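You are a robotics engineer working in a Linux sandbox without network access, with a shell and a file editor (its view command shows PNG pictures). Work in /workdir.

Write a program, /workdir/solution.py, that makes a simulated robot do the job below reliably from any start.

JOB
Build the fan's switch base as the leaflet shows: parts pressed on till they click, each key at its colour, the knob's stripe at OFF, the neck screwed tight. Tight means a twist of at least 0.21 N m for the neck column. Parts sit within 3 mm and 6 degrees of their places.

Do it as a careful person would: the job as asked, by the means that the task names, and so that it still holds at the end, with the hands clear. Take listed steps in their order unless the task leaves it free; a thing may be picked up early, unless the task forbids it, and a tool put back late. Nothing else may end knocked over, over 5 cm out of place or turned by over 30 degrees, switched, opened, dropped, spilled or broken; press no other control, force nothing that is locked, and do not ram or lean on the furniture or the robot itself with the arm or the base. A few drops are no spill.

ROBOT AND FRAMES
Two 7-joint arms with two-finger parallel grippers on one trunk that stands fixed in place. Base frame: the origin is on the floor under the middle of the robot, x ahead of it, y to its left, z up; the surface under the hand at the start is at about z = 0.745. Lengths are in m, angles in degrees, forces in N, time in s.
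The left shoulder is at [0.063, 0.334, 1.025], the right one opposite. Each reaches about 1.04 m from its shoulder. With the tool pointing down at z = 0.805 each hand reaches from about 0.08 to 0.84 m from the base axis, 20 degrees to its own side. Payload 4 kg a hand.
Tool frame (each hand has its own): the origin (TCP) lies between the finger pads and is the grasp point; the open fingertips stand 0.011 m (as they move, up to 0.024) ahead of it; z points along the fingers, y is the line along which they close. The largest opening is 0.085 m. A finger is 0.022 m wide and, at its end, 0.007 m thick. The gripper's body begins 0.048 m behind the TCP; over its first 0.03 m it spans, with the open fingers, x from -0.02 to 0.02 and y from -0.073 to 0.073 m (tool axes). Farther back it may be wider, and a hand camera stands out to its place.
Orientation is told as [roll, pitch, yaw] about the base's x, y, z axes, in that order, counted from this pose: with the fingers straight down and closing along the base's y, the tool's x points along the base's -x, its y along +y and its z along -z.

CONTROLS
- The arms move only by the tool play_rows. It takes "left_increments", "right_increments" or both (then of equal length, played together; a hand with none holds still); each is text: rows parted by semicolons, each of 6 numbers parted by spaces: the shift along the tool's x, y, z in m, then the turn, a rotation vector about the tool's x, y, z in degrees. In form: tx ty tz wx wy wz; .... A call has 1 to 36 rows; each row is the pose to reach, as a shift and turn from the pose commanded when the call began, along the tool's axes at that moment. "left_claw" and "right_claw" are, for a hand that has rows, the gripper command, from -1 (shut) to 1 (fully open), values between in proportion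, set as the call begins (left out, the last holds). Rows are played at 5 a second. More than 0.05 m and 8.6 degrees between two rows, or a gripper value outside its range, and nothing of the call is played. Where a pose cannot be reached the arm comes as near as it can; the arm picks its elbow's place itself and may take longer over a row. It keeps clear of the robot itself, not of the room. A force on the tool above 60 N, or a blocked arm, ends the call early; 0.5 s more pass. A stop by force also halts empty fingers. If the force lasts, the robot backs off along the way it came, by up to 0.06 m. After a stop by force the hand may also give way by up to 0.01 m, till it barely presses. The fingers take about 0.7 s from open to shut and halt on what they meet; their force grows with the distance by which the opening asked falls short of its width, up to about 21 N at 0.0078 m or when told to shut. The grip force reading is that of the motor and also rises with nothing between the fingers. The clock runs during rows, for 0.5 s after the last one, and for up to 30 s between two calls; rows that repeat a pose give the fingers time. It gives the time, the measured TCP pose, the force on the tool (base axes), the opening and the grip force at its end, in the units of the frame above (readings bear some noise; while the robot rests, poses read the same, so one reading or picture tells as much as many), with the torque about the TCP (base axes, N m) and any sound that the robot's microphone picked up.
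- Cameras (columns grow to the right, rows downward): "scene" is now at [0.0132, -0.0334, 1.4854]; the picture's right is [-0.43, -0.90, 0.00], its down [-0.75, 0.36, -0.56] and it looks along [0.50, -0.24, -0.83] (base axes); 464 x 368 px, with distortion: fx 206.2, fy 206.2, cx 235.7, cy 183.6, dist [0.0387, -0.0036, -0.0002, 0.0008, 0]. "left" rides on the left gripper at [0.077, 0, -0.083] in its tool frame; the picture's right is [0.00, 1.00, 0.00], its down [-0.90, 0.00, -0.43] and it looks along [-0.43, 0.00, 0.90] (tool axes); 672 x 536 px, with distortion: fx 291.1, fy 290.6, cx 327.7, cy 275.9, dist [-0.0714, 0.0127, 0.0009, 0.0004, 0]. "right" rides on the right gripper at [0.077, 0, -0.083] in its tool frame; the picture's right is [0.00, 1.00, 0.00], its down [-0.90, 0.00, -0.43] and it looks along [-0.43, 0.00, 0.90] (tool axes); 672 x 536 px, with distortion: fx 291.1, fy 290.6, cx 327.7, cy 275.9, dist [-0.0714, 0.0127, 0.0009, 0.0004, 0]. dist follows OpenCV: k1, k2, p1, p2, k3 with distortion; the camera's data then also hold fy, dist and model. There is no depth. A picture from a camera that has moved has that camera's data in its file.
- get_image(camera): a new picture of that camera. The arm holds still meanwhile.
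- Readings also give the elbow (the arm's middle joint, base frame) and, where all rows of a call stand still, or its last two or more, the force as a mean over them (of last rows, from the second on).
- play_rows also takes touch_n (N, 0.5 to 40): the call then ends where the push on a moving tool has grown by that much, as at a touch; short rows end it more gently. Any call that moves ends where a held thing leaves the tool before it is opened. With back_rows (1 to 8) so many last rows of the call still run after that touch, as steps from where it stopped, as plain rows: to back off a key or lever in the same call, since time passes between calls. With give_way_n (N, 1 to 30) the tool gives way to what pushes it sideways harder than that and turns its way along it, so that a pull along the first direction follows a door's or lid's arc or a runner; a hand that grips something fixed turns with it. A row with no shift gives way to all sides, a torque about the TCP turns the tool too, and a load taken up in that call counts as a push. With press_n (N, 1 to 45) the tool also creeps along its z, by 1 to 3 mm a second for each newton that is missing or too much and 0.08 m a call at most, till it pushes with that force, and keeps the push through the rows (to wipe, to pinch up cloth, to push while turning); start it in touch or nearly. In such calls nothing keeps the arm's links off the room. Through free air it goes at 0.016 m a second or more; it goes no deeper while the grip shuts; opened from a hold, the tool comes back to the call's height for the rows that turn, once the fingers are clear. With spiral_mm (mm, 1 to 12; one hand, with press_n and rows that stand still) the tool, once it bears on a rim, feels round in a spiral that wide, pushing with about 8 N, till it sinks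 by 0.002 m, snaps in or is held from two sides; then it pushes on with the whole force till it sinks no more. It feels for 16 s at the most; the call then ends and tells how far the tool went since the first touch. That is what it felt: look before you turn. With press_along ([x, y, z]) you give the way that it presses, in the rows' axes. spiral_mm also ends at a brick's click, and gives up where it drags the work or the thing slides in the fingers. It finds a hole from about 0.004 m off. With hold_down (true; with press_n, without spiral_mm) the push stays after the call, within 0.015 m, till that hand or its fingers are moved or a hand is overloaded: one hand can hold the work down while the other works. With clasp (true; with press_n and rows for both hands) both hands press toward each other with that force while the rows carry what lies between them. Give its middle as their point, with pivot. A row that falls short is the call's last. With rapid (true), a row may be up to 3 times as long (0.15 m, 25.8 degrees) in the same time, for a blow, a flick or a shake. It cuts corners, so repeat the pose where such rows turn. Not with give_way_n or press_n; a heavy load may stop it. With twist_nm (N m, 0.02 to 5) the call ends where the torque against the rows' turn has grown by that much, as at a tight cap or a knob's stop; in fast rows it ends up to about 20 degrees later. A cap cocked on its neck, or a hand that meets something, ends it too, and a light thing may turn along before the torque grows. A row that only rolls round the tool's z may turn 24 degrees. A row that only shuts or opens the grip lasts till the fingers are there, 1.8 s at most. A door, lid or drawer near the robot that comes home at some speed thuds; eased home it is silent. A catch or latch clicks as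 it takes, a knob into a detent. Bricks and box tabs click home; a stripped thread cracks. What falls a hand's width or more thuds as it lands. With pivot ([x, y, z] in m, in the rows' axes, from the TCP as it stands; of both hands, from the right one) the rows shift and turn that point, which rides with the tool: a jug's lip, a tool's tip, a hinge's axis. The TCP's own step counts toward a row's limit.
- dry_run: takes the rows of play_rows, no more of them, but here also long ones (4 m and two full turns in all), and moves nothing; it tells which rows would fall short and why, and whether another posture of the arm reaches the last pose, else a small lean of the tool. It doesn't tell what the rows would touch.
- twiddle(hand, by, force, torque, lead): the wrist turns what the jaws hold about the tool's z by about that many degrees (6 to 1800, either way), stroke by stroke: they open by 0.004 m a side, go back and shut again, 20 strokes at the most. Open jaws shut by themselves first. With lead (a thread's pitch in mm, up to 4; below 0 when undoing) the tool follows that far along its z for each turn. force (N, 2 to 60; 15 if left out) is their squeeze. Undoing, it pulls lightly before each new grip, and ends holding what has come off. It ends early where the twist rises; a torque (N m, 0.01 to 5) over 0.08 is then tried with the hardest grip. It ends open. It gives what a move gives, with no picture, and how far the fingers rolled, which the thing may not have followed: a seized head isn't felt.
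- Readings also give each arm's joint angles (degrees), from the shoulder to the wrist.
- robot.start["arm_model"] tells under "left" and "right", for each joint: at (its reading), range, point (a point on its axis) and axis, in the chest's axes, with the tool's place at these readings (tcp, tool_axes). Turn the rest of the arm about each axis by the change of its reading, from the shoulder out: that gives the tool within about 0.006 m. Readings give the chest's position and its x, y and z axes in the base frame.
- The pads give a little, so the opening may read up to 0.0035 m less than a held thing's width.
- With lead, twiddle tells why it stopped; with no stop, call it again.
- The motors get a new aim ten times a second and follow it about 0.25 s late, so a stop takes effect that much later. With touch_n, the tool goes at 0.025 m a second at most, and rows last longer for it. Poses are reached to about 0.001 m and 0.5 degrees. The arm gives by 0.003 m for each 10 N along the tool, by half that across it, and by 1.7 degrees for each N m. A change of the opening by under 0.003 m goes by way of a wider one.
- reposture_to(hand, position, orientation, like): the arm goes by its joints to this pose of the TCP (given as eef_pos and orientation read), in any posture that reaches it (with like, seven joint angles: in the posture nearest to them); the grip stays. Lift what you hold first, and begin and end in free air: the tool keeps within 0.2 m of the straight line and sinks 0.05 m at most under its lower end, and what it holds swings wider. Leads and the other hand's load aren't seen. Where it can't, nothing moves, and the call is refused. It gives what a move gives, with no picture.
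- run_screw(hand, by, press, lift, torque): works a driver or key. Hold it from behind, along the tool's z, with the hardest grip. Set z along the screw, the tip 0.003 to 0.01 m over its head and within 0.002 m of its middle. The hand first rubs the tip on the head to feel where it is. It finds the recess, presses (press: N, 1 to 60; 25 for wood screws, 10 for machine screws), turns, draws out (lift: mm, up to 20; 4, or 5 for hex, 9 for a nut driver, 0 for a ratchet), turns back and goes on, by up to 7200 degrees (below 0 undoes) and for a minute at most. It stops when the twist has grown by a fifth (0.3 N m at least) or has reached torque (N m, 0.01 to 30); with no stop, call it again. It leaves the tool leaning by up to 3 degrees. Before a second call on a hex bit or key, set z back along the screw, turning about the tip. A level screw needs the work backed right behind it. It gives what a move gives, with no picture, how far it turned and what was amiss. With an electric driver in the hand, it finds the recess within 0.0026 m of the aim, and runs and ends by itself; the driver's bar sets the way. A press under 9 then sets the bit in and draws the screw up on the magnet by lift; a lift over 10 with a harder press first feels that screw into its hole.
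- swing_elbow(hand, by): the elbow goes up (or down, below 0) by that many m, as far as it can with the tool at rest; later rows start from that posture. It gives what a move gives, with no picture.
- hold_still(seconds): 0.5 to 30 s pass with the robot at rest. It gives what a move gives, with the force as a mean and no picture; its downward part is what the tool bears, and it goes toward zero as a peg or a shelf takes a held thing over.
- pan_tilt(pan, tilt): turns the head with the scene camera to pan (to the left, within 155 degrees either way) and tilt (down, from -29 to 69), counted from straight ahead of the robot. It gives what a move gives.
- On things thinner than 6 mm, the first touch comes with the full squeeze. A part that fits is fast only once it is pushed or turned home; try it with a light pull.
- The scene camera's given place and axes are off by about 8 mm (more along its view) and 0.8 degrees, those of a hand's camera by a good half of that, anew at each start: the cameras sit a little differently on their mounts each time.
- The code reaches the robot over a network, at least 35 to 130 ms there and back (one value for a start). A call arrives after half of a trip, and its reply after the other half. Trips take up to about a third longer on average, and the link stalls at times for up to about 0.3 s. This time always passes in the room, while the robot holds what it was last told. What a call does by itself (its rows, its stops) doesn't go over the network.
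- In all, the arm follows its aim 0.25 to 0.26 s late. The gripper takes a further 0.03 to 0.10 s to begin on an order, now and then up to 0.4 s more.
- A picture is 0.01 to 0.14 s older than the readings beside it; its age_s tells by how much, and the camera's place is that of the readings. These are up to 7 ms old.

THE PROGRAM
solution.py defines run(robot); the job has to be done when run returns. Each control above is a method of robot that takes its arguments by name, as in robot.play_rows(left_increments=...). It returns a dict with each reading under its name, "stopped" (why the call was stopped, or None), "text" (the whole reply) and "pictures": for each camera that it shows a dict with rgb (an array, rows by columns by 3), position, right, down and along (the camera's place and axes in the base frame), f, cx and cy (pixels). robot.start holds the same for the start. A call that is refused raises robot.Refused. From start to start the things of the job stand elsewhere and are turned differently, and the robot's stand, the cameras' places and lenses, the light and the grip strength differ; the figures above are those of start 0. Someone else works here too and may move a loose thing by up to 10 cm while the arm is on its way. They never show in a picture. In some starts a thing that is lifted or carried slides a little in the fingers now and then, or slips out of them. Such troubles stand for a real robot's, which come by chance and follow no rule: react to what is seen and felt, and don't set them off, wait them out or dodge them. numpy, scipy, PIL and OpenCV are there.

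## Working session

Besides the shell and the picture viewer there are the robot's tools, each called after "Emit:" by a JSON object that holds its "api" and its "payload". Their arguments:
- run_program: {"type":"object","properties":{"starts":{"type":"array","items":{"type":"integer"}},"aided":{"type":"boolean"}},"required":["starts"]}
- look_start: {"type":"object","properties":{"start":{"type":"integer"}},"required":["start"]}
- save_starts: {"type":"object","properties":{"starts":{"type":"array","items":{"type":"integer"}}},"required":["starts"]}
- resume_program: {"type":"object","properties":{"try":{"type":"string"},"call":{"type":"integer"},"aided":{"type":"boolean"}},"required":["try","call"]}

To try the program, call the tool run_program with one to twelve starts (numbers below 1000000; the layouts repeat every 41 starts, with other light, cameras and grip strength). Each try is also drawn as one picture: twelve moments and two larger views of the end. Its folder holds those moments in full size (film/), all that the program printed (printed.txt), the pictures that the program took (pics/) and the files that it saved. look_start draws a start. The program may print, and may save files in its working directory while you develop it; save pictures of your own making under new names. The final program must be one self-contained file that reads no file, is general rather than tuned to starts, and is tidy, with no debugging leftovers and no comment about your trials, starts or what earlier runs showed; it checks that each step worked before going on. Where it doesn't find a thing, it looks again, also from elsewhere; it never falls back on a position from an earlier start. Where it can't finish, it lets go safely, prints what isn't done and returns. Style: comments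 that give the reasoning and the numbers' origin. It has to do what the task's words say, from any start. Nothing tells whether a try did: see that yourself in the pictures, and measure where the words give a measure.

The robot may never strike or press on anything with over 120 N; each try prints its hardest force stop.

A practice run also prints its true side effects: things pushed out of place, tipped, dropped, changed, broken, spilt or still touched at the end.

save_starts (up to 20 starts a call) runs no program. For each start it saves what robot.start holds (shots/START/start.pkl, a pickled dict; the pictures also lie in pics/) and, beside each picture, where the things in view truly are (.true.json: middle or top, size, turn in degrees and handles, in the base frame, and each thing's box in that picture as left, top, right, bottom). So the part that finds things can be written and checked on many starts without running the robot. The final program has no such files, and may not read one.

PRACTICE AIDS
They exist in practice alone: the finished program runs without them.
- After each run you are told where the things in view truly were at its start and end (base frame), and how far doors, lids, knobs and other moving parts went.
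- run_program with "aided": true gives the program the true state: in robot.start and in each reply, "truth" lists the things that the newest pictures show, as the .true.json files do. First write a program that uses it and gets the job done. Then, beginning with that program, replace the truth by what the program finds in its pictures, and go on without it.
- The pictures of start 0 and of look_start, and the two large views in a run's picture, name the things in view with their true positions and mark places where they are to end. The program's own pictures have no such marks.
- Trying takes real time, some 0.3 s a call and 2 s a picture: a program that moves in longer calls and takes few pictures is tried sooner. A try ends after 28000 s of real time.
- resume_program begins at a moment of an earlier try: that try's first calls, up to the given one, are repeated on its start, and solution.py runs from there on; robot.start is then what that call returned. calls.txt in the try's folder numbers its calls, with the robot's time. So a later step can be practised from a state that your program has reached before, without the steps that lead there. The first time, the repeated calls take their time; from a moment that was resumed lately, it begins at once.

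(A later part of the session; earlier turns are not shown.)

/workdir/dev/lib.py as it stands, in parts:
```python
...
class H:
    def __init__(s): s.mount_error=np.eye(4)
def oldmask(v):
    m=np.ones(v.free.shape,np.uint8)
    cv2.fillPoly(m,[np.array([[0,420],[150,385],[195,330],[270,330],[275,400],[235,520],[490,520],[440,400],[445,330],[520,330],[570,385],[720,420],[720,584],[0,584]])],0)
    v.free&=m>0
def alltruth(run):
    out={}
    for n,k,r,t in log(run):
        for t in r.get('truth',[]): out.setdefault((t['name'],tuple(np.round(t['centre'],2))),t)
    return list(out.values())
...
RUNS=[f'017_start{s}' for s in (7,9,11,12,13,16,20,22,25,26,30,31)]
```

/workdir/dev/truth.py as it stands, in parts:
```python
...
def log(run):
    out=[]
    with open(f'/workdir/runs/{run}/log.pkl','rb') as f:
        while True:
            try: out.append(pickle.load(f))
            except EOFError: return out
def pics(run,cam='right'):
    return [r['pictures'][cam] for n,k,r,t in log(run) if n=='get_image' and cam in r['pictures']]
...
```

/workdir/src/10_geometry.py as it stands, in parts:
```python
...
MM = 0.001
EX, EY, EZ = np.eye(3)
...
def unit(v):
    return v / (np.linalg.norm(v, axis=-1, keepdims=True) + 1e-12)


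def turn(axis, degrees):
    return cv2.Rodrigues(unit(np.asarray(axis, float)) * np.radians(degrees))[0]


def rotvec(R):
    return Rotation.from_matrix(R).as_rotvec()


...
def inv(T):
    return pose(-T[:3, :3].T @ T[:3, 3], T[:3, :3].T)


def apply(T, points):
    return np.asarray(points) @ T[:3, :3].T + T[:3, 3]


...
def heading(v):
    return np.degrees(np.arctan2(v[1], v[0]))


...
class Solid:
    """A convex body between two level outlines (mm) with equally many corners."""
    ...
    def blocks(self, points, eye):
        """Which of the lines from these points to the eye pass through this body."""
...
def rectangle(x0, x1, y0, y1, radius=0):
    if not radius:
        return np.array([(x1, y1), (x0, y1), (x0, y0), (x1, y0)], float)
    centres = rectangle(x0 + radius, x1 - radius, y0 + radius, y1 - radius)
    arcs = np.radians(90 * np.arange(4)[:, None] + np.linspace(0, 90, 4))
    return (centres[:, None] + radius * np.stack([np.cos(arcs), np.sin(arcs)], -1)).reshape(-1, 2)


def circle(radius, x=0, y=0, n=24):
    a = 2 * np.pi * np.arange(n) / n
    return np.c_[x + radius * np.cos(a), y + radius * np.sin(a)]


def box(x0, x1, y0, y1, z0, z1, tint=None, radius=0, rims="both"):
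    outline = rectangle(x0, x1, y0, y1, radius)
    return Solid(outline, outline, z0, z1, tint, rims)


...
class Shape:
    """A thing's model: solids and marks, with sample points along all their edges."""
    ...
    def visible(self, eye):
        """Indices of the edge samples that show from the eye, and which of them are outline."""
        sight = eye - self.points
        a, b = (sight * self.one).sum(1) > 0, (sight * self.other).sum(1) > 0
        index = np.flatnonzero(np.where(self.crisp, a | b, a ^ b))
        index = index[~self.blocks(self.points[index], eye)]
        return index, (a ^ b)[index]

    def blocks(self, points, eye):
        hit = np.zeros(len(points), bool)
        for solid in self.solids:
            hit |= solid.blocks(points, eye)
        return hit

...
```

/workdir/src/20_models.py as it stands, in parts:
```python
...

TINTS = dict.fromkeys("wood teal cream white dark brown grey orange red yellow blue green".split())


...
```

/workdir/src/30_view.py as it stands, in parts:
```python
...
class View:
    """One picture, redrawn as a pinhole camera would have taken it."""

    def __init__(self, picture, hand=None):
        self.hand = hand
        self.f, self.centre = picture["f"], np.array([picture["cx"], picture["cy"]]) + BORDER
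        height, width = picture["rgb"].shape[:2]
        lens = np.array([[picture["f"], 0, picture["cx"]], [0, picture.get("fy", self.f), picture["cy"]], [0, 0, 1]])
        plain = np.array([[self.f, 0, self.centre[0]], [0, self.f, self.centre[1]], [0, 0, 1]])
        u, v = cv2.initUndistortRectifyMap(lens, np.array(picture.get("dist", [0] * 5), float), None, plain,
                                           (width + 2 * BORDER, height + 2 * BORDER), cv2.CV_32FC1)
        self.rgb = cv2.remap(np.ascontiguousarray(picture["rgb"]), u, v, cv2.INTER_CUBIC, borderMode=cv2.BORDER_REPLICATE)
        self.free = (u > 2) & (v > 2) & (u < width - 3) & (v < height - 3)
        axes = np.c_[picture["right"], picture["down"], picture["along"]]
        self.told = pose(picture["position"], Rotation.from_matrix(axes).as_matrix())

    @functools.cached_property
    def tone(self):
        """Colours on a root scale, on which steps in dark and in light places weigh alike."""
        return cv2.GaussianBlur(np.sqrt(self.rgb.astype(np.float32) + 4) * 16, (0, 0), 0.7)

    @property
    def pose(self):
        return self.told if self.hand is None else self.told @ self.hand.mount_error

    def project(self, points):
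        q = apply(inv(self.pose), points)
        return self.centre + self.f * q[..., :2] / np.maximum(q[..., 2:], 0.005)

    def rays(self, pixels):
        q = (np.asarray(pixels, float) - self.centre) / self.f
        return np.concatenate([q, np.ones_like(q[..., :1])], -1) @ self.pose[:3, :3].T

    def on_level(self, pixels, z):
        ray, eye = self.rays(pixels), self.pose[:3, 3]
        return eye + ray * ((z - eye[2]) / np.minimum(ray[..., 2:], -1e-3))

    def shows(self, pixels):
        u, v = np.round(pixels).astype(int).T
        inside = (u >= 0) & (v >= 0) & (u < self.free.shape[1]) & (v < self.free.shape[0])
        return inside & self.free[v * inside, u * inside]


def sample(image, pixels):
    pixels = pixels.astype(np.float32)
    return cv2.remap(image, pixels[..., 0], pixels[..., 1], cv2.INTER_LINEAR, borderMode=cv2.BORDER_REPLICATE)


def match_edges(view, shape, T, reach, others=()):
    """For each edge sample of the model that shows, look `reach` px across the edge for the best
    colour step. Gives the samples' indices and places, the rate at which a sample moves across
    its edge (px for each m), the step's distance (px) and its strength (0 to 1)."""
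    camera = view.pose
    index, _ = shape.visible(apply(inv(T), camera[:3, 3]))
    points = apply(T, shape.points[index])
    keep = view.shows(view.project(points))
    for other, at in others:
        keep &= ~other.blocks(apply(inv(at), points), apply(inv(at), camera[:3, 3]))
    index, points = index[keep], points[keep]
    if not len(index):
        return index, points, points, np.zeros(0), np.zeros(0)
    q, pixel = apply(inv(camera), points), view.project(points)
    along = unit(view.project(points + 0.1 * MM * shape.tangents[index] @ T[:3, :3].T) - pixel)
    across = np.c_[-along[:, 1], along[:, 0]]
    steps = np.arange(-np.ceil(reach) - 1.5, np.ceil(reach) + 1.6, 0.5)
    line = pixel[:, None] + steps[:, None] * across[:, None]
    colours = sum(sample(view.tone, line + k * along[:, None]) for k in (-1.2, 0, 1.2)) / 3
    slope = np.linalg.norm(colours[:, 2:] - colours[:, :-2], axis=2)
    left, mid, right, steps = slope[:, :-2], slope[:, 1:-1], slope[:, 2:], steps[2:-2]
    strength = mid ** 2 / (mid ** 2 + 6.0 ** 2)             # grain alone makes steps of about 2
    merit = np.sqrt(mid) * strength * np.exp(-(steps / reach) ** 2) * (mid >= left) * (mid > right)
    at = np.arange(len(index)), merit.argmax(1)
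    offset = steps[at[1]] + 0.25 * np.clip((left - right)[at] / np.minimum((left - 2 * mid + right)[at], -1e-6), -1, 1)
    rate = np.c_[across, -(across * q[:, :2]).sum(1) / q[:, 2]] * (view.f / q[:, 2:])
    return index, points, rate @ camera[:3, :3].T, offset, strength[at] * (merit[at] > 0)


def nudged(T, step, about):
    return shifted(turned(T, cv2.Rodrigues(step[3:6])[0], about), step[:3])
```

```bash
cd /workdir; cat >> src/30_view.py <<'E'


def fit(shape, T, views, reaches, doubt, others=(), axes=np.eye(3), calibrate=None):
    """Move a model till its edges lie on the pictures' edges, looking less far (`reaches`, px) in
    each round. `doubt` is how far (3 x mm, 3 x degrees, along `axes`) the first guess may be off.
    Given a hand to `calibrate`, the seat of its camera is fitted as well. Gives the pose and the
    share of the edge samples that found an edge."""
    first, frame = T, np.kron(np.eye(2), axes)
    scale = np.r_[[MM] * 3, [np.radians(1)] * 3]
    prior = 1 / (np.r_[np.maximum(doubt, 1e-3), MOUNT_DOUBT if calibrate else [1e-3] * 6] * np.tile(scale, 2)) ** 2
    for reach in reaches:
        middle, mount = apply(T, shape.middle), calibrate.mount_error if calibrate else np.eye(4)
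        gone = np.r_[frame.T @ np.r_[middle - apply(first, shape.middle), rotvec(T[:3, :3] @ first[:3, :3].T)],
                     mount[:3, 3], rotvec(mount[:3, :3])]
        A, b, found = np.diag(prior), -prior * gone, [np.zeros(0)]
        for view in views:
            _, points, rate, offset, strength = match_edges(view, shape, T, reach, others)
            own_rate, own_points = rate @ view.pose[:3, :3], apply(inv(view.pose), points)
            J = np.c_[np.c_[rate, np.cross(points - middle, rate)] @ frame, -own_rate, -np.cross(own_points, own_rate)]
            weight = strength / (1 + (offset / (0.25 * reach + 0.1)) ** 2)
            A, b = A + J.T @ (J * weight[:, None]), b + J.T @ (weight * offset)
            found.append(strength / (1 + offset ** 4))
        step = 1.2 * np.linalg.solve(A, b)          # reweighting makes a plain step fall short
        T = nudged(T, frame @ step[:6], middle)
        if calibrate:
            calibrate.mount_error = mount @ nudged(np.eye(4), step[6:], np.zeros(3))
    found = np.concatenate(found)
    return T, found.sum() / max(len(found), 20)
E
sed -i 's|^BORDER = 24 .*|&\nMOUNT_DOUBT = (5, 5, 8, 0.6, 0.6, 0.6)      # mm and degrees by which a hand camera may sit off its told place|' src/30_view.py
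cd dev; cat > c1.py <<'E'
from lib import *
SH={'iron ballast weight':WEIGHT,'top panel':PANEL,'capacitor':CAPACITOR,'key switch block':BLOCK,'clockwork timer':TIMER,'neck column':NECK,'timer knob':KNOB,'lamp lens':LENS,'speed key':KEYS['red'],'desk fan foot':FOOT,'switch parts board':BOARD}
def tpose(t,shape):
    R=turn(EZ,t['yaw']);T=pose(np.array(t['centre'])-R@shape.middle,R);T[2,3]=t['foot_top_z'][0];return T
if __name__=='__main__':
  out={}
  for run in RUNS:
    h=H();V=[View(p,h) for p in pics(run)]
    for v in V: oldmask(v)
    tr=alltruth(run);t=[t for t in tr if t['name']=='desk fan foot'][0];T0=tpose(t,FOOT)
    t0=time.time()
    T,q=fit(FOOT,T0,V,[12,12,8,8,5,5,3,3,2,2,2],(10,10,0.0,0,0,5),calibrate=h)
    m=h.mount_error.copy();t1=time.time()-t0
    T2,q2=fit(FOOT,T,V,[2,2,2,2,2,2],(10,10,10,0,0,5),calibrate=h)
    print(run,'%.1fs'%t1,'q %.2f'%q,(T-T0)[:3,3]*1000,'%.2f'%heading(T[:3,0]),m[:3,3]*1000,np.degrees(rotvec(m[:3,:3])),'| freez',(T2-T0)[:3,3]*1000,(h.mount_error-m)[:3,3]*1000)
    out[run]=(m,T)
  pickle.dump(out,open('mounts.pkl','wb'))
E
python c1.py
```

```text
017_start7 2.0s q 0.59 [ 0.23 -0.24 -0.  ] -90.01 [ 0.18  4.74 -5.44] [-0.08  0.14  0.4 ] | freez [ 0.24 -0.23 -0.04] [ 0.01 -0.01  0.03]
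017_start9 2.1s q 0.59 [-0.15  0.13  0.  ] -90.03 [-0.45  2.29  6.96] [0.1  0.05 0.16] | freez [-0.25  0.11  0.4 ] [-0.02 -0.43  0.02]
017_start11 2.1s q 0.65 [-0.07 -0.13 -0.  ] -89.99 [1.6  0.62 2.82] [ 0.   -0.02 -0.21] | freez [-0.04 -0.11 -0.21] [-0.01 -0.1   0.16]
017_start12 1.9s q 0.60 [ 0.38  0.59 -0.  ] -89.99 [1.8  1.33 1.76] [ 0.04 -0.28 -0.6 ] | freez [ 0.4   0.61 -0.1 ] [ 0.04 -0.06  0.11]
017_start13 2.2s q 0.66 [0.36 0.07 0.  ] -90.04 [ 1.35 -3.53 -1.2 ] [-0.05 -0.38  0.  ] | freez [0.32 0.07 0.17] [ 0.    0.13 -0.11]
017_start16 2.3s q 0.37 [1.6  0.76 0.  ] -90.44 [6.79 5.88 2.34] [ 0.25 -0.5  -0.49] | freez [1.17 1.29 1.07] [ 0.17 -0.04  0.04]
017_start20 2.6s q 0.63 [0.06 0.44 0.  ] -89.99 [ 3.53 -3.29  6.58] [-0.61 -0.13 -0.3 ] | freez [0.08 0.36 0.01] [-0.57  0.11  0.48]
017_start22 1.9s q 0.49 [-0.03  0.32  0.  ] -90.13 [ 8.57 -1.91  7.28] [-0.07 -0.38  0.03] | freez [-0.11  0.27  0.37] [-0.83  1.07  0.76]
017_start25 1.8s q 0.59 [ 0.04 -0.08  0.  ] -90.13 [-0.41  3.8   1.71] [-0.48 -0.06  0.04] | freez [-0.05 -0.25  0.13] [-0.73  1.1   1.27]
017_start26 2.1s q 0.68 [0.34 0.1  0.  ] -89.98 [ 1.41  0.1  -3.39] [-0.1  -0.18  0.04] | freez [0.27 0.09 0.31] [-0.03  0.19 -0.2 ]
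017_start30 2.0s q 0.40 [-0.05 -0.09 -0.  ] -89.81 [-4.02  0.19  7.53] [-0.06  0.24  0.23] | freez [-0.04 -0.22 -0.59] [-0.26 -0.59  0.67]
017_start31 2.1s q 0.71 [ 0.38  0.15 -0.  ] -89.99 [-4.39  1.61 -4.35] [ 0.55  0.   -0.29] | freez [ 0.43  0.17 -0.3 ] [ 0.01 -0.15  0.21]
```

```bash
cd /workdir/dev; cat > c2.py <<'E'
from c1 import *
M=pickle.load(open('mounts.pkl','rb'))
D={}
names=list(TINTS)
def add(k,run,c): D.setdefault(k,{}).setdefault(run,[]).append(c.reshape(-1,3))
for run in RUNS:
    h=H();h.mount_error=M[run][0];V=[View(p,h) for p in pics(run)]
    for v in V: oldmask(v)
    tr=alltruth(run)
    X,Y=np.meshgrid(np.arange(0.4,0.9,0.005),np.arange(-0.7,0.05,0.005));G=np.c_[X.ravel(),Y.ravel(),X.ravel()*0+0.75]
    ref=np.median(np.vstack([sample(v.rgb,v.project(G)[None])[0][v.shows(v.project(G))] for v in V[:6]]),0)
    print(run,ref)
    f=lambda c:np.log(c+10.)-np.log(ref+10.)
    placed=[(SH[t['name']],tpose(t,SH[t['name']]),t) for t in tr if t['name'] in SH]
    lf=[t for t in tr if 'leaflet' in t['name']][0]
    for sh,T,t in placed:
        if t['tilt']>2 or sh is BOARD: continue
        for v in V:
            p,n,k=sh.paint;e=apply(inv(T),v.pose[:3,3]);P=apply(T,p)
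            from scipy.spatial import cKDTree
            ok=((unit(e-p)*n).sum(1)>0.3)&~sh.blocks(p+0.2*MM*n,e)&v.shows(v.project(P))&(cKDTree(sh.points).query(p)[0]>(0.002 if sh not in (LENS,NECK) else 0.0003))
            if sh is KNOB: ok|=(k==3)&v.shows(v.project(P))
            for s2,T2,t2 in placed:
                if t2 is not t and s2 is not BOARD: ok&=~s2.blocks(apply(inv(T2),P),apply(inv(T2),v.pose[:3,3]))
            if not ok.any(): continue
            c=f(sample(v.rgb,v.project(P)[None])[0])
            for kk in set(k[ok]):
                nm=names[kk];cc=c[ok&(k==kk)]
                if t['name']=='speed key':
                    m=np.median(cc,0);nm='blue' if m[2]-m[0]>0.8 else 'red' if m[0]-m[1]>0.4 else 'yellow' if m[1]-m[2]>0.25 else 'white'
                add(nm+':'+t['name'].split()[-1],run,cc)
    # wood
    keep=(G[:,0]<lf['centre'][0]-0.11)&(G[:,0]>0.43)&(G[:,1]<0.0)
    for sh,T,t in placed:
        if sh is not BOARD: keep&=np.linalg.norm(G[:,:2]-t['centre'][:2],axis=1)>sh.radius+0.012
    for v in V[:6]:
        u=v.project(G[keep]);add('wood',run,f(sample(v.rgb,u[None])[0][v.shows(u)]))
    for t in tr:
        if 'corners' in t:
            P=np.array(t['centre'])+np.random.uniform(-0.04,0.04,(200,3))*[1,1,0]
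            for v in V[:6]:
                u=v.project(P);add(t['name'],run,f(sample(v.rgb,u[None])[0][v.shows(u)]))
A=np.array([[1/3,1/3,1/3],[1,-1,0],[0,1,-1]])
for k in sorted(D):
    a=np.vstack([np.vstack(x) for x in D[k].values()])@A.T
    print(f'{k:16s}',len(a),*[np.percentile(a[:,i],[2,16,50,84,98]) for i in range(3)])
pickle.dump(D,open('colours.pkl','wb'))
E
python c2.py; python -c "import matplotlib" 
```

```text
017_start7 [157. 139. 104.]
017_start9 [182. 158. 114.]
017_start11 [179. 150. 111.]
017_start12 [160. 140. 101.]
017_start13 [147. 125.  91.]
017_start16 [173. 151. 111.]
017_start20 [138. 120.  88.]
017_start22 [131. 108.  72.]
017_start25 [173. 155. 114.]
017_start26 [159. 142. 101.]
017_start30 [186. 150. 100.]
017_start31 [158. 140.  95.]
blue:key         2712 [-1.1  -0.86 -0.28 -0.16 -0.01] [-0.61 -0.56 -0.45 -0.28 -0.06] [-0.74 -0.71 -0.66 -0.51 -0.18]
brown:block      547 [-1.32 -1.13 -0.87 -0.58 -0.15] [-0.06  0.05  0.16  0.22  0.26] [-0.17 -0.06  0.06  0.14  0.41]
cream:panel      2178 [-0.21  0.3   0.41  0.49  0.55] [-0.12 -0.1  -0.09 -0.08 -0.05] [-0.21 -0.17 -0.16 -0.13 -0.06]
dark:capacitor   955 [-1.57 -1.27 -0.98 -0.64  0.36] [-0.16 -0.12 -0.04  0.01  0.06] [-0.28 -0.24 -0.08  0.03  0.17]
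dark:knob        2597 [-1.08 -0.89 -0.7  -0.49 -0.11] [-0.16 -0.14 -0.13 -0.11 -0.01] [-0.29 -0.27 -0.25 -0.21 -0.02]
dark:panel       676 [-1.06 -0.66 -0.44 -0.3   0.18] [-0.08 -0.02 -0.    0.02  0.03] [-0.12 -0.01  0.02  0.06  0.1 ]
dark:weight      2149 [-1.37 -1.11 -0.65 -0.42 -0.24] [-0.17 -0.15 -0.13 -0.03  0.02] [-0.31 -0.3  -0.26 -0.04  0.04]
green shorts     1384 [-1.1  -0.83 -0.61 -0.43 -0.31] [-0.56 -0.54 -0.53 -0.51 -0.49] [0.04 0.06 0.09 0.11 0.15]
grey:block       78 [-1.14 -0.96 -0.83 -0.63 -0.38] [-0.11 -0.08 -0.03  0.08  0.19] [-0.19 -0.17 -0.12  0.07  0.17]
grey:column      110 [-0.73 -0.61 -0.25  0.21  0.67] [-0.48 -0.23 -0.1  -0.07 -0.01] [-0.29 -0.19 -0.15 -0.04  0.03]
orange:lens      3956 [-1.18 -0.78 -0.37 -0.13  0.08] [0.05 0.26 0.44 0.51 0.56] [0.03 0.2  0.42 0.6  0.79]
orange:timer     1199 [-0.36 -0.25 -0.09  0.22  0.46] [-0.13  0.03  0.31  0.36  0.39] [-0.25 -0.1   0.36  0.59  0.8 ]
red:key          1989 [-1.3  -0.96 -0.36 -0.23 -0.03] [0.21 0.57 0.76 0.87 0.91] [-0.24 -0.19 -0.15  0.03  0.11]
teal:column      923 [-1.05 -0.73 -0.53 -0.39 -0.11] [-0.68 -0.61 -0.56 -0.36 -0.07] [-0.23 -0.19 -0.16 -0.1   0.  ]
teal:foot        3978 [-1.37 -0.9  -0.43 -0.16 -0.  ] [-0.88 -0.72 -0.55 -0.45 -0.29] [-0.25 -0.24 -0.22 -0.18 -0.05]
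white:key        2699 [-0.75 -0.4   0.33  0.49  0.61] [-0.18 -0.12 -0.1  -0.05  0.06] [-0.29 -0.23 -0.19 -0.09  0.24]
white:knob       1116 [-0.9  -0.32  0.25  0.49  0.62] [-0.15 -0.13 -0.12 -0.11 -0.09] [-0.31 -0.27 -0.24 -0.22 -0.17]
white:timer      1168 [-0.58 -0.32  0.21  0.46  0.54] [-0.16 -0.12 -0.09 -0.04  0.03] [-0.26 -0.22 -0.17 -0.07  0.02]
wood             219887 [-0.42 -0.15  0.04  0.21  0.31] [-0.03 -0.02  0.    0.02  0.04] [-0.03 -0.    0.02  0.05  0.08]
yellow t-shirt   2400 [-0.88 -0.47 -0.2  -0.1   0.04] [0.02 0.03 0.04 0.06 0.11] [0.42 0.47 0.5  0.55 0.73]
yellow:key       1802 [-1.03 -0.7  -0.05  0.07  0.17] [-0.02  0.05  0.09  0.15  0.18] [0.12 0.56 0.77 0.92 1.14]Traceback (most recent call last):
  File "<string>", line 1, in <module>
    import matplotlib
ModuleNotFoundError: No module named 'matplotlib'
```

```bash
cd /workdir/dev; cat > c3.py <<'E'
import pickle,numpy as np,cv2
D=pickle.load(open('colours.pkl','rb'))
A=np.array([[1/3,1/3,1/3],[1,-1,0],[0,1,-1]])
col={'blue':(255,0,0),'brown':(30,70,140),'cream':(200,0,200),'dark':(0,0,0),'green':(0,140,0),'grey':(130,130,130),'orang':(0,140,255),'red':(0,0,255),'teal':(160,160,0),'white':(255,170,170),'wood':(0,255,0),'yello':(0,215,215)}
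ims=[]
for (i,j,x0,x1,y0,y1) in ((1,2,-1,1,-0.8,1.2),(0,2,-1.7,0.8,-0.5,0.4),(0,1,-1.7,0.8,-0.4,0.5)):
    S=660;im=np.full((S,S,3),255,np.uint8)
    for x in np.arange(-2,2,0.2): u=int((x-x0)/(x1-x0)*S);cv2.line(im,(u,0),(u,S),(225,225,225));cv2.putText(im,'%.1f'%x,(u,S-4),0,0.35,(0,0,0))
    for y in np.arange(-2,2,0.2 if i else 0.1): u=int((y1-y)/(y1-y0)*S);cv2.line(im,(0,u),(S,u),(225,225,225));cv2.putText(im,'%.1f'%y,(0,u),0,0.35,(0,0,0))
    for k in sorted(D,key=lambda k:k!='wood'):
        a=np.vstack([np.vstack(x) for x in D[k].values()])@A.T;a=a[np.random.permutation(len(a))[:6000 if k=='wood' else 700]]
        c=col[k.split(':')[0][:5]]
        for p in a: cv2.circle(im,(int((p[i]-x0)/(x1-x0)*S),int((y1-p[j])/(y1-y0)*S)),1,c,-1)
    ims.append(im)
cv2.imwrite('v1.png',np.hstack(ims))
E
python c3.py
```

```text
(no output)
```

View /workdir/dev/v1.png

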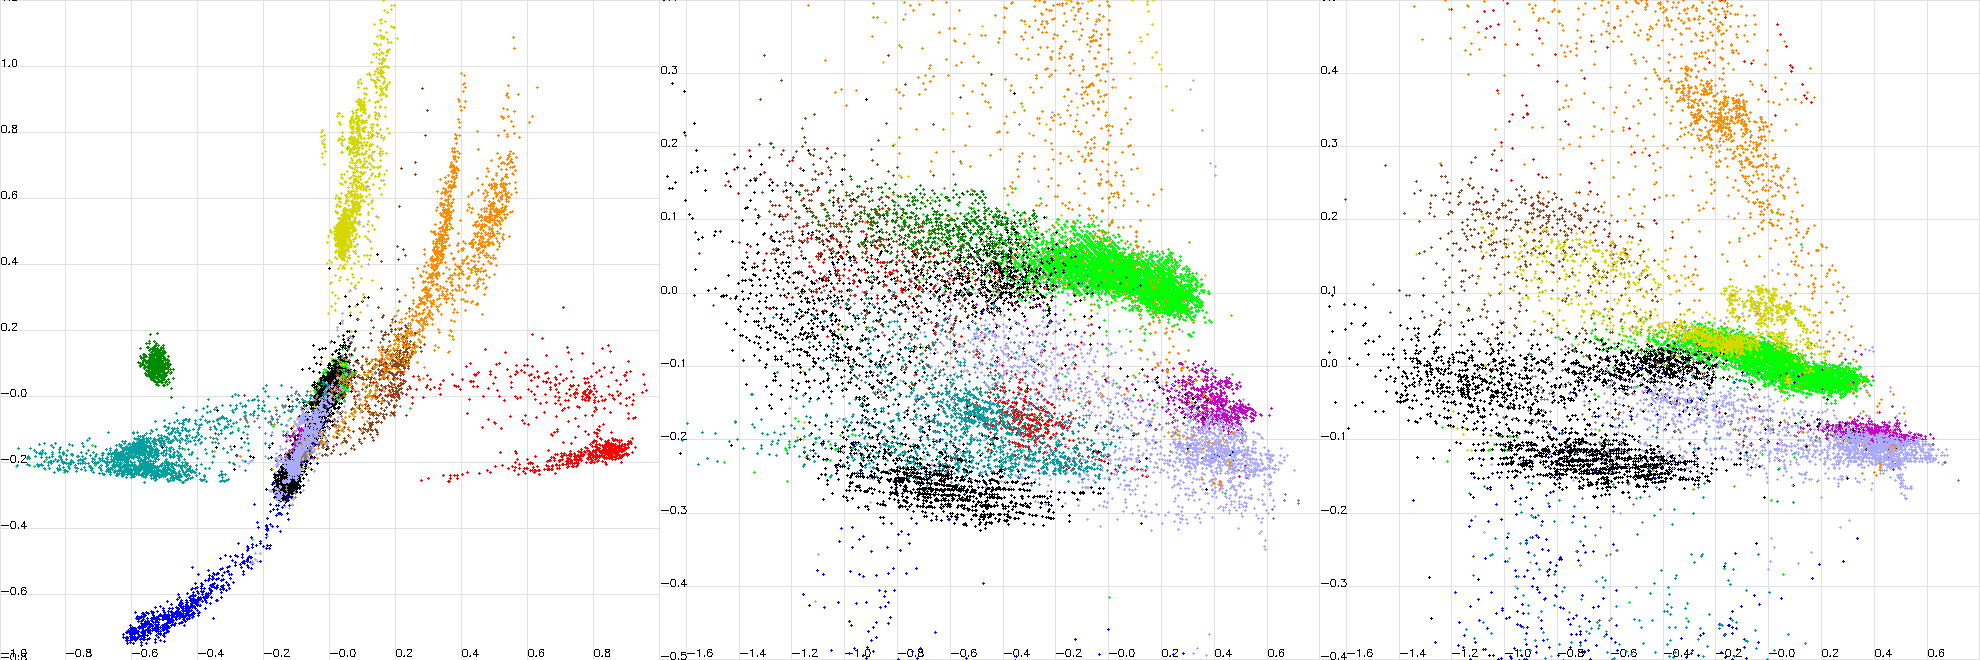

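```bash
cd /workdir; python - <<'E'
s=open('src/20_models.py').read()
s=s.replace('''TINTS = dict.fromkeys("wood teal cream white dark brown grey orange red yellow blue green".split())
''','''# Colours are told apart relative to the bench's wood, which takes out the camera's gain and cast.
# Ranges of three logarithmic measures: lightness, red over green, green over blue (see View.hues).
TINTS = {"wood": ((-0.6, 9), (-0.07, 0.08), (-0.07, 0.18)),
         "white": ((-0.6, 9), (-0.22, 0.05), (-0.4, -0.07)),
         "dark": ((-9, -0.6), (-0.22, 0.09), (-0.38, 0.2)),
         "grey": ((-9, 9), (-0.25, 0.06), (-0.38, -0.05)),
         "brown": ((-9, -0.35), (0.07, 0.33), (-0.25, 0.25)),
         "teal": ((-9, 9), (-9, -0.23), (-0.36, 0.01)),
         "green": ((-9, 9), (-9, -0.25), (0.01, 9)),
         "blue": ((-9, 9), (-9, -0.1), (-9, -0.38)),
         "red": ((-9, 9), (0.33, 9), (-9, 0.17)),
         "orange": ((-9, 9), (0.2, 9), (0.15, 9)),
         "yellow": ((-9, 9), (-0.12, 0.22), (0.28, 9))}
''').replace('"cream"','"white"')
s+='''LEAFLET = Shape([Solid(rectangle(-210, 210, -96.5, 96.5), rectangle(-210, 210, 36, 42), 0, 265, "white")], spacing=6)
FOOT_HULL = Shape([box(-88.5, 88.5, -78.5, 78.5, 0, 29.5, "teal", radius=8), box(-85, 85, -75, 75, 29.5, 35.8, "teal", radius=5)], spacing=4)


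def fingertip(opening):
    """How far the fingertips stand ahead of the TCP: each finger swings on a link 57 mm long."""
    return np.sqrt(0.05715 ** 2 - (opening / 2 - 0.0049) ** 2) - 0.032


@functools.lru_cache(maxsize=None)
def gripper(opening_mm):
    """The hand in tool axes as (fingers, links, body): lists of solids. Only the side with y > 0 is
    modelled in full; points are mirrored onto it."""
    t, h = fingertip(opening_mm * MM) / MM, opening_mm / 2
    knuckle = max(h + 32, 64 + h / 5)
    fingers = [box(-11, 11, h, h + 7.5, t - 7, t),
               Solid(rectangle(-13, 13, h, h + 30), rectangle(-11, 11, h, h + 13), t - 47, t - 7)]
    links = [Solid(rectangle(-20, 20, 0, h + 14), rectangle(-20, 20, max(h - 4, 0), h + 14), t - 60, t - 38.5),
             Solid(rectangle(-14, 14, 0, knuckle), rectangle(-14, 14, h, h + 32), t - 80, t - 47), box(-20, 20, 0, knuckle, -100, t - 80)]
    body = [box(-20, 20, 0, 42, -78, -48), box(-45, 45, 0, 45, -330, -78), box(-57, 101, 0, 24, -120, -81), box(-45, 87, 0, 46, -165, -120)]
    return fingers, links, body
'''
open('src/20_models.py','w').write(s)

s=open('src/30_view.py').read()
s=s.replace('''        self.free = (u > 2) & (v > 2) & (u < width - 3) & (v < height - 3)
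''','''        self.framed = (u > 2) & (v > 2) & (u < width - 3) & (v < height - 3)
        self.free = self.framed.copy()          # where neither the hand nor its load is in the way
        self.tints = {}
''')
s=s.replace('''    @property
    def pose(self):
        return self.told if self.hand is None else self.told @ self.hand.mount_error
''','''    @property
    def hues(self):
        """Lightness and two colour ratios, relative to the wood. Upright faces are darker and, lit
        from the bench, yellower than level ones; the last term takes that out of the lightness."""
        logs = np.log(cv2.GaussianBlur(self.rgb.astype(np.float32), (0, 0), 0.6) + 10) - np.log(self.hand.wood + 10, dtype=np.float32)
        red, green, blue = cv2.split(logs)
        return (red + green + blue) / 3 + 1.7 * (green - blue), red - green, green - blue

    def tint(self, name):
        """How well each pixel has this tint, 0 to 255."""
        if not self.tints:
            hues = self.hues
            for key, ranges in TINTS.items():
                depth = [np.minimum(h - lo, hi - h) / soft for h, (lo, hi), soft in zip(hues, ranges, (0.3, 0.08, 0.08))]
                self.tints[key] = (255 * np.clip(0.5 + functools.reduce(np.minimum, depth), 0, 1)).astype(np.uint8)
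        return self.tints[name]

    @property
    def pose(self):
        return self.told @ self.hand.mount_error

    def outline(self, corners, pad, into, value=1):
        """Paint the hull of these points, `pad` px wider, into a mask. What lies behind the camera
        is cut off along the lines between the points."""
        q = apply(inv(self.pose), corners)
        front, behind = q[q[:, 2] > 0.01], q[q[:, 2] <= 0.01]
        if len(front):
            cuts = front[:, None] + (behind - front[:, None]) * ((0.01 - front[:, None, 2:]) / (behind[:, 2:] - front[:, None, 2:]))
            q = np.vstack([front, cuts.reshape(-1, 3)])
            hull = cv2.convexHull(np.round(self.centre + self.f * q[:, :2] / q[:, 2:]).astype(np.int32))
            cv2.fillPoly(into, [hull], value)
            cv2.polylines(into, [hull], True, value, 2 * pad + 1)

    def leave_out(self, point_sets, pad):
        mask = np.zeros(self.free.shape, np.uint8)
        for corners in point_sets:
            self.outline(corners, pad, mask)
        self.free &= mask == 0
''')
s=s.replace('def __init__(self, picture, hand=None):','def __init__(self, picture, hand):')
s=s.replace('''        u, v = np.round(pixels).astype(int).T
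        inside = (u >= 0) & (v >= 0) & (u < self.free.shape[1]) & (v < self.free.shape[0])
        return inside & self.free[v * inside, u * inside]
''','''        return look_up(self.free, pixels)


def look_up(image, pixels):
    """The nearest pixels' values; beyond the image those of its border."""
    u = np.clip(pixels[..., 0] + 0.5, 0, image.shape[1] - 1).astype(int)
    return image[np.clip(pixels[..., 1] + 0.5, 0, image.shape[0] - 1).astype(int), u]
''')
s=s.replace('''        self.free = self.framed.copy() ''','''        self.framed[[0, -1]] = self.framed[:, [0, -1]] = False
        self.free = self.framed.copy() ''')
s=s.replace('''def match_edges(view, shape, T, reach, others=()):''','''def match_edges(view, shape, T, reach, others=(), tint=None):''')
s=s.replace('''its edge (px for each m), the step's distance (px) and its strength (0 to 1)."""''','''its edge (px for each m), the step's distance (px) and its strength (0 to 1). With a `tint`
    only the model's outline is matched, to where that tint ends: coarser, but it cannot be led
    astray by a neighbouring edge."""''')
s=s.replace('''    index, _ = shape.visible(apply(inv(T), camera[:3, 3]))
''','''    index, outline = shape.visible(apply(inv(T), camera[:3, 3]))
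    index = index[outline] if tint else index
''')
s=s.replace('''    colours = sum(sample(view.tone, line + k * along[:, None]) for k in (-1.2, 0, 1.2)) / 3
''','''    image = view.tint(tint) if tint else view.tone
    colours = np.mean([np.atleast_3d(sample(image, line + k * along[:, None])) for k in (-1.2, 0, 1.2)], 0) * (0.15 if tint else 1)
''')
s=s.replace('''def fit(shape, T, views, reaches, doubt, others=(), axes=np.eye(3), calibrate=None):''','''def fit(shape, T, views, reaches, doubt, others=(), axes=np.eye(3), tint=None, calibrate=None):''')
s=s.replace('match_edges(view, shape, T, reach, others)\n','match_edges(view, shape, T, reach, others, tint)\n')
open('src/30_view.py','w').write(s)
E
cd dev; cat >> lib.py <<'E'
def tool_of(v):
    R=v.told[:3,:3];c,s=np.cos(np.radians(25.5)),np.sin(np.radians(25.5))
    return v.told@inv(pose([0.0769,0,-0.0831],np.array([[0,1,0],[-c,0,-s],[-s,0,c]]).T))
def hand_points(T,w):
    f,l,b=gripper(round(w/MM));return [apply(T,s.corners*[1,m,1]) for s in f+l+b[:1] for m in (1,-1)]
E
cat > c4.py <<'E'
from lib import *
M=pickle.load(open('mounts.pkl','rb'))
ims=[]
for run,i in (('017_start7',3),('017_start11',4),('017_start20',1)):
    h=H();h.mount_error=M[run][0];v=View(pics(run)[i],h)
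    v.leave_out(hand_points(tool_of(v),0.085),2)
    a=(255*(v.rgb[...,::-1]/255.)**0.6).astype(np.uint8);e=cv2.morphologyEx(v.free.astype(np.uint8),cv2.MORPH_GRADIENT,np.ones((2,2)))>0;a[e]=(0,0,255);ims.append(a)
h=H();L=log('011_start34');w=0.085;seen=[]
for n,k,r,t in L:
    if 'right_width' in r: w=r['right_width']
    if n=='get_image' and k['camera']=='right' and w<0.06: seen.append((w,r['pictures']['right']))
print([s[0] for s in seen])
for w,p in seen[:3]:
    v=View(p,h);v.leave_out(hand_points(tool_of(v),w),2)
    a=(255*(v.rgb[...,::-1]/255.)**0.6).astype(np.uint8);e=cv2.morphologyEx(v.free.astype(np.uint8),cv2.MORPH_GRADIENT,np.ones((2,2)))>0;a[e]=(0,0,255);ims.append(a)
while len(ims)<6: ims.append(ims[0]*0)
cv2.imwrite('v1.png',np.vstack([np.hstack(ims[:3]),np.hstack(ims[3:])]))
E
python c4.py
```

```text
[0.0526, 0.0308, 0.0308, 0.0453, 0.045, 0.0457, 0.0281, 0.0281, 0.0281, 0.0345, 0.0, 0.0]
```

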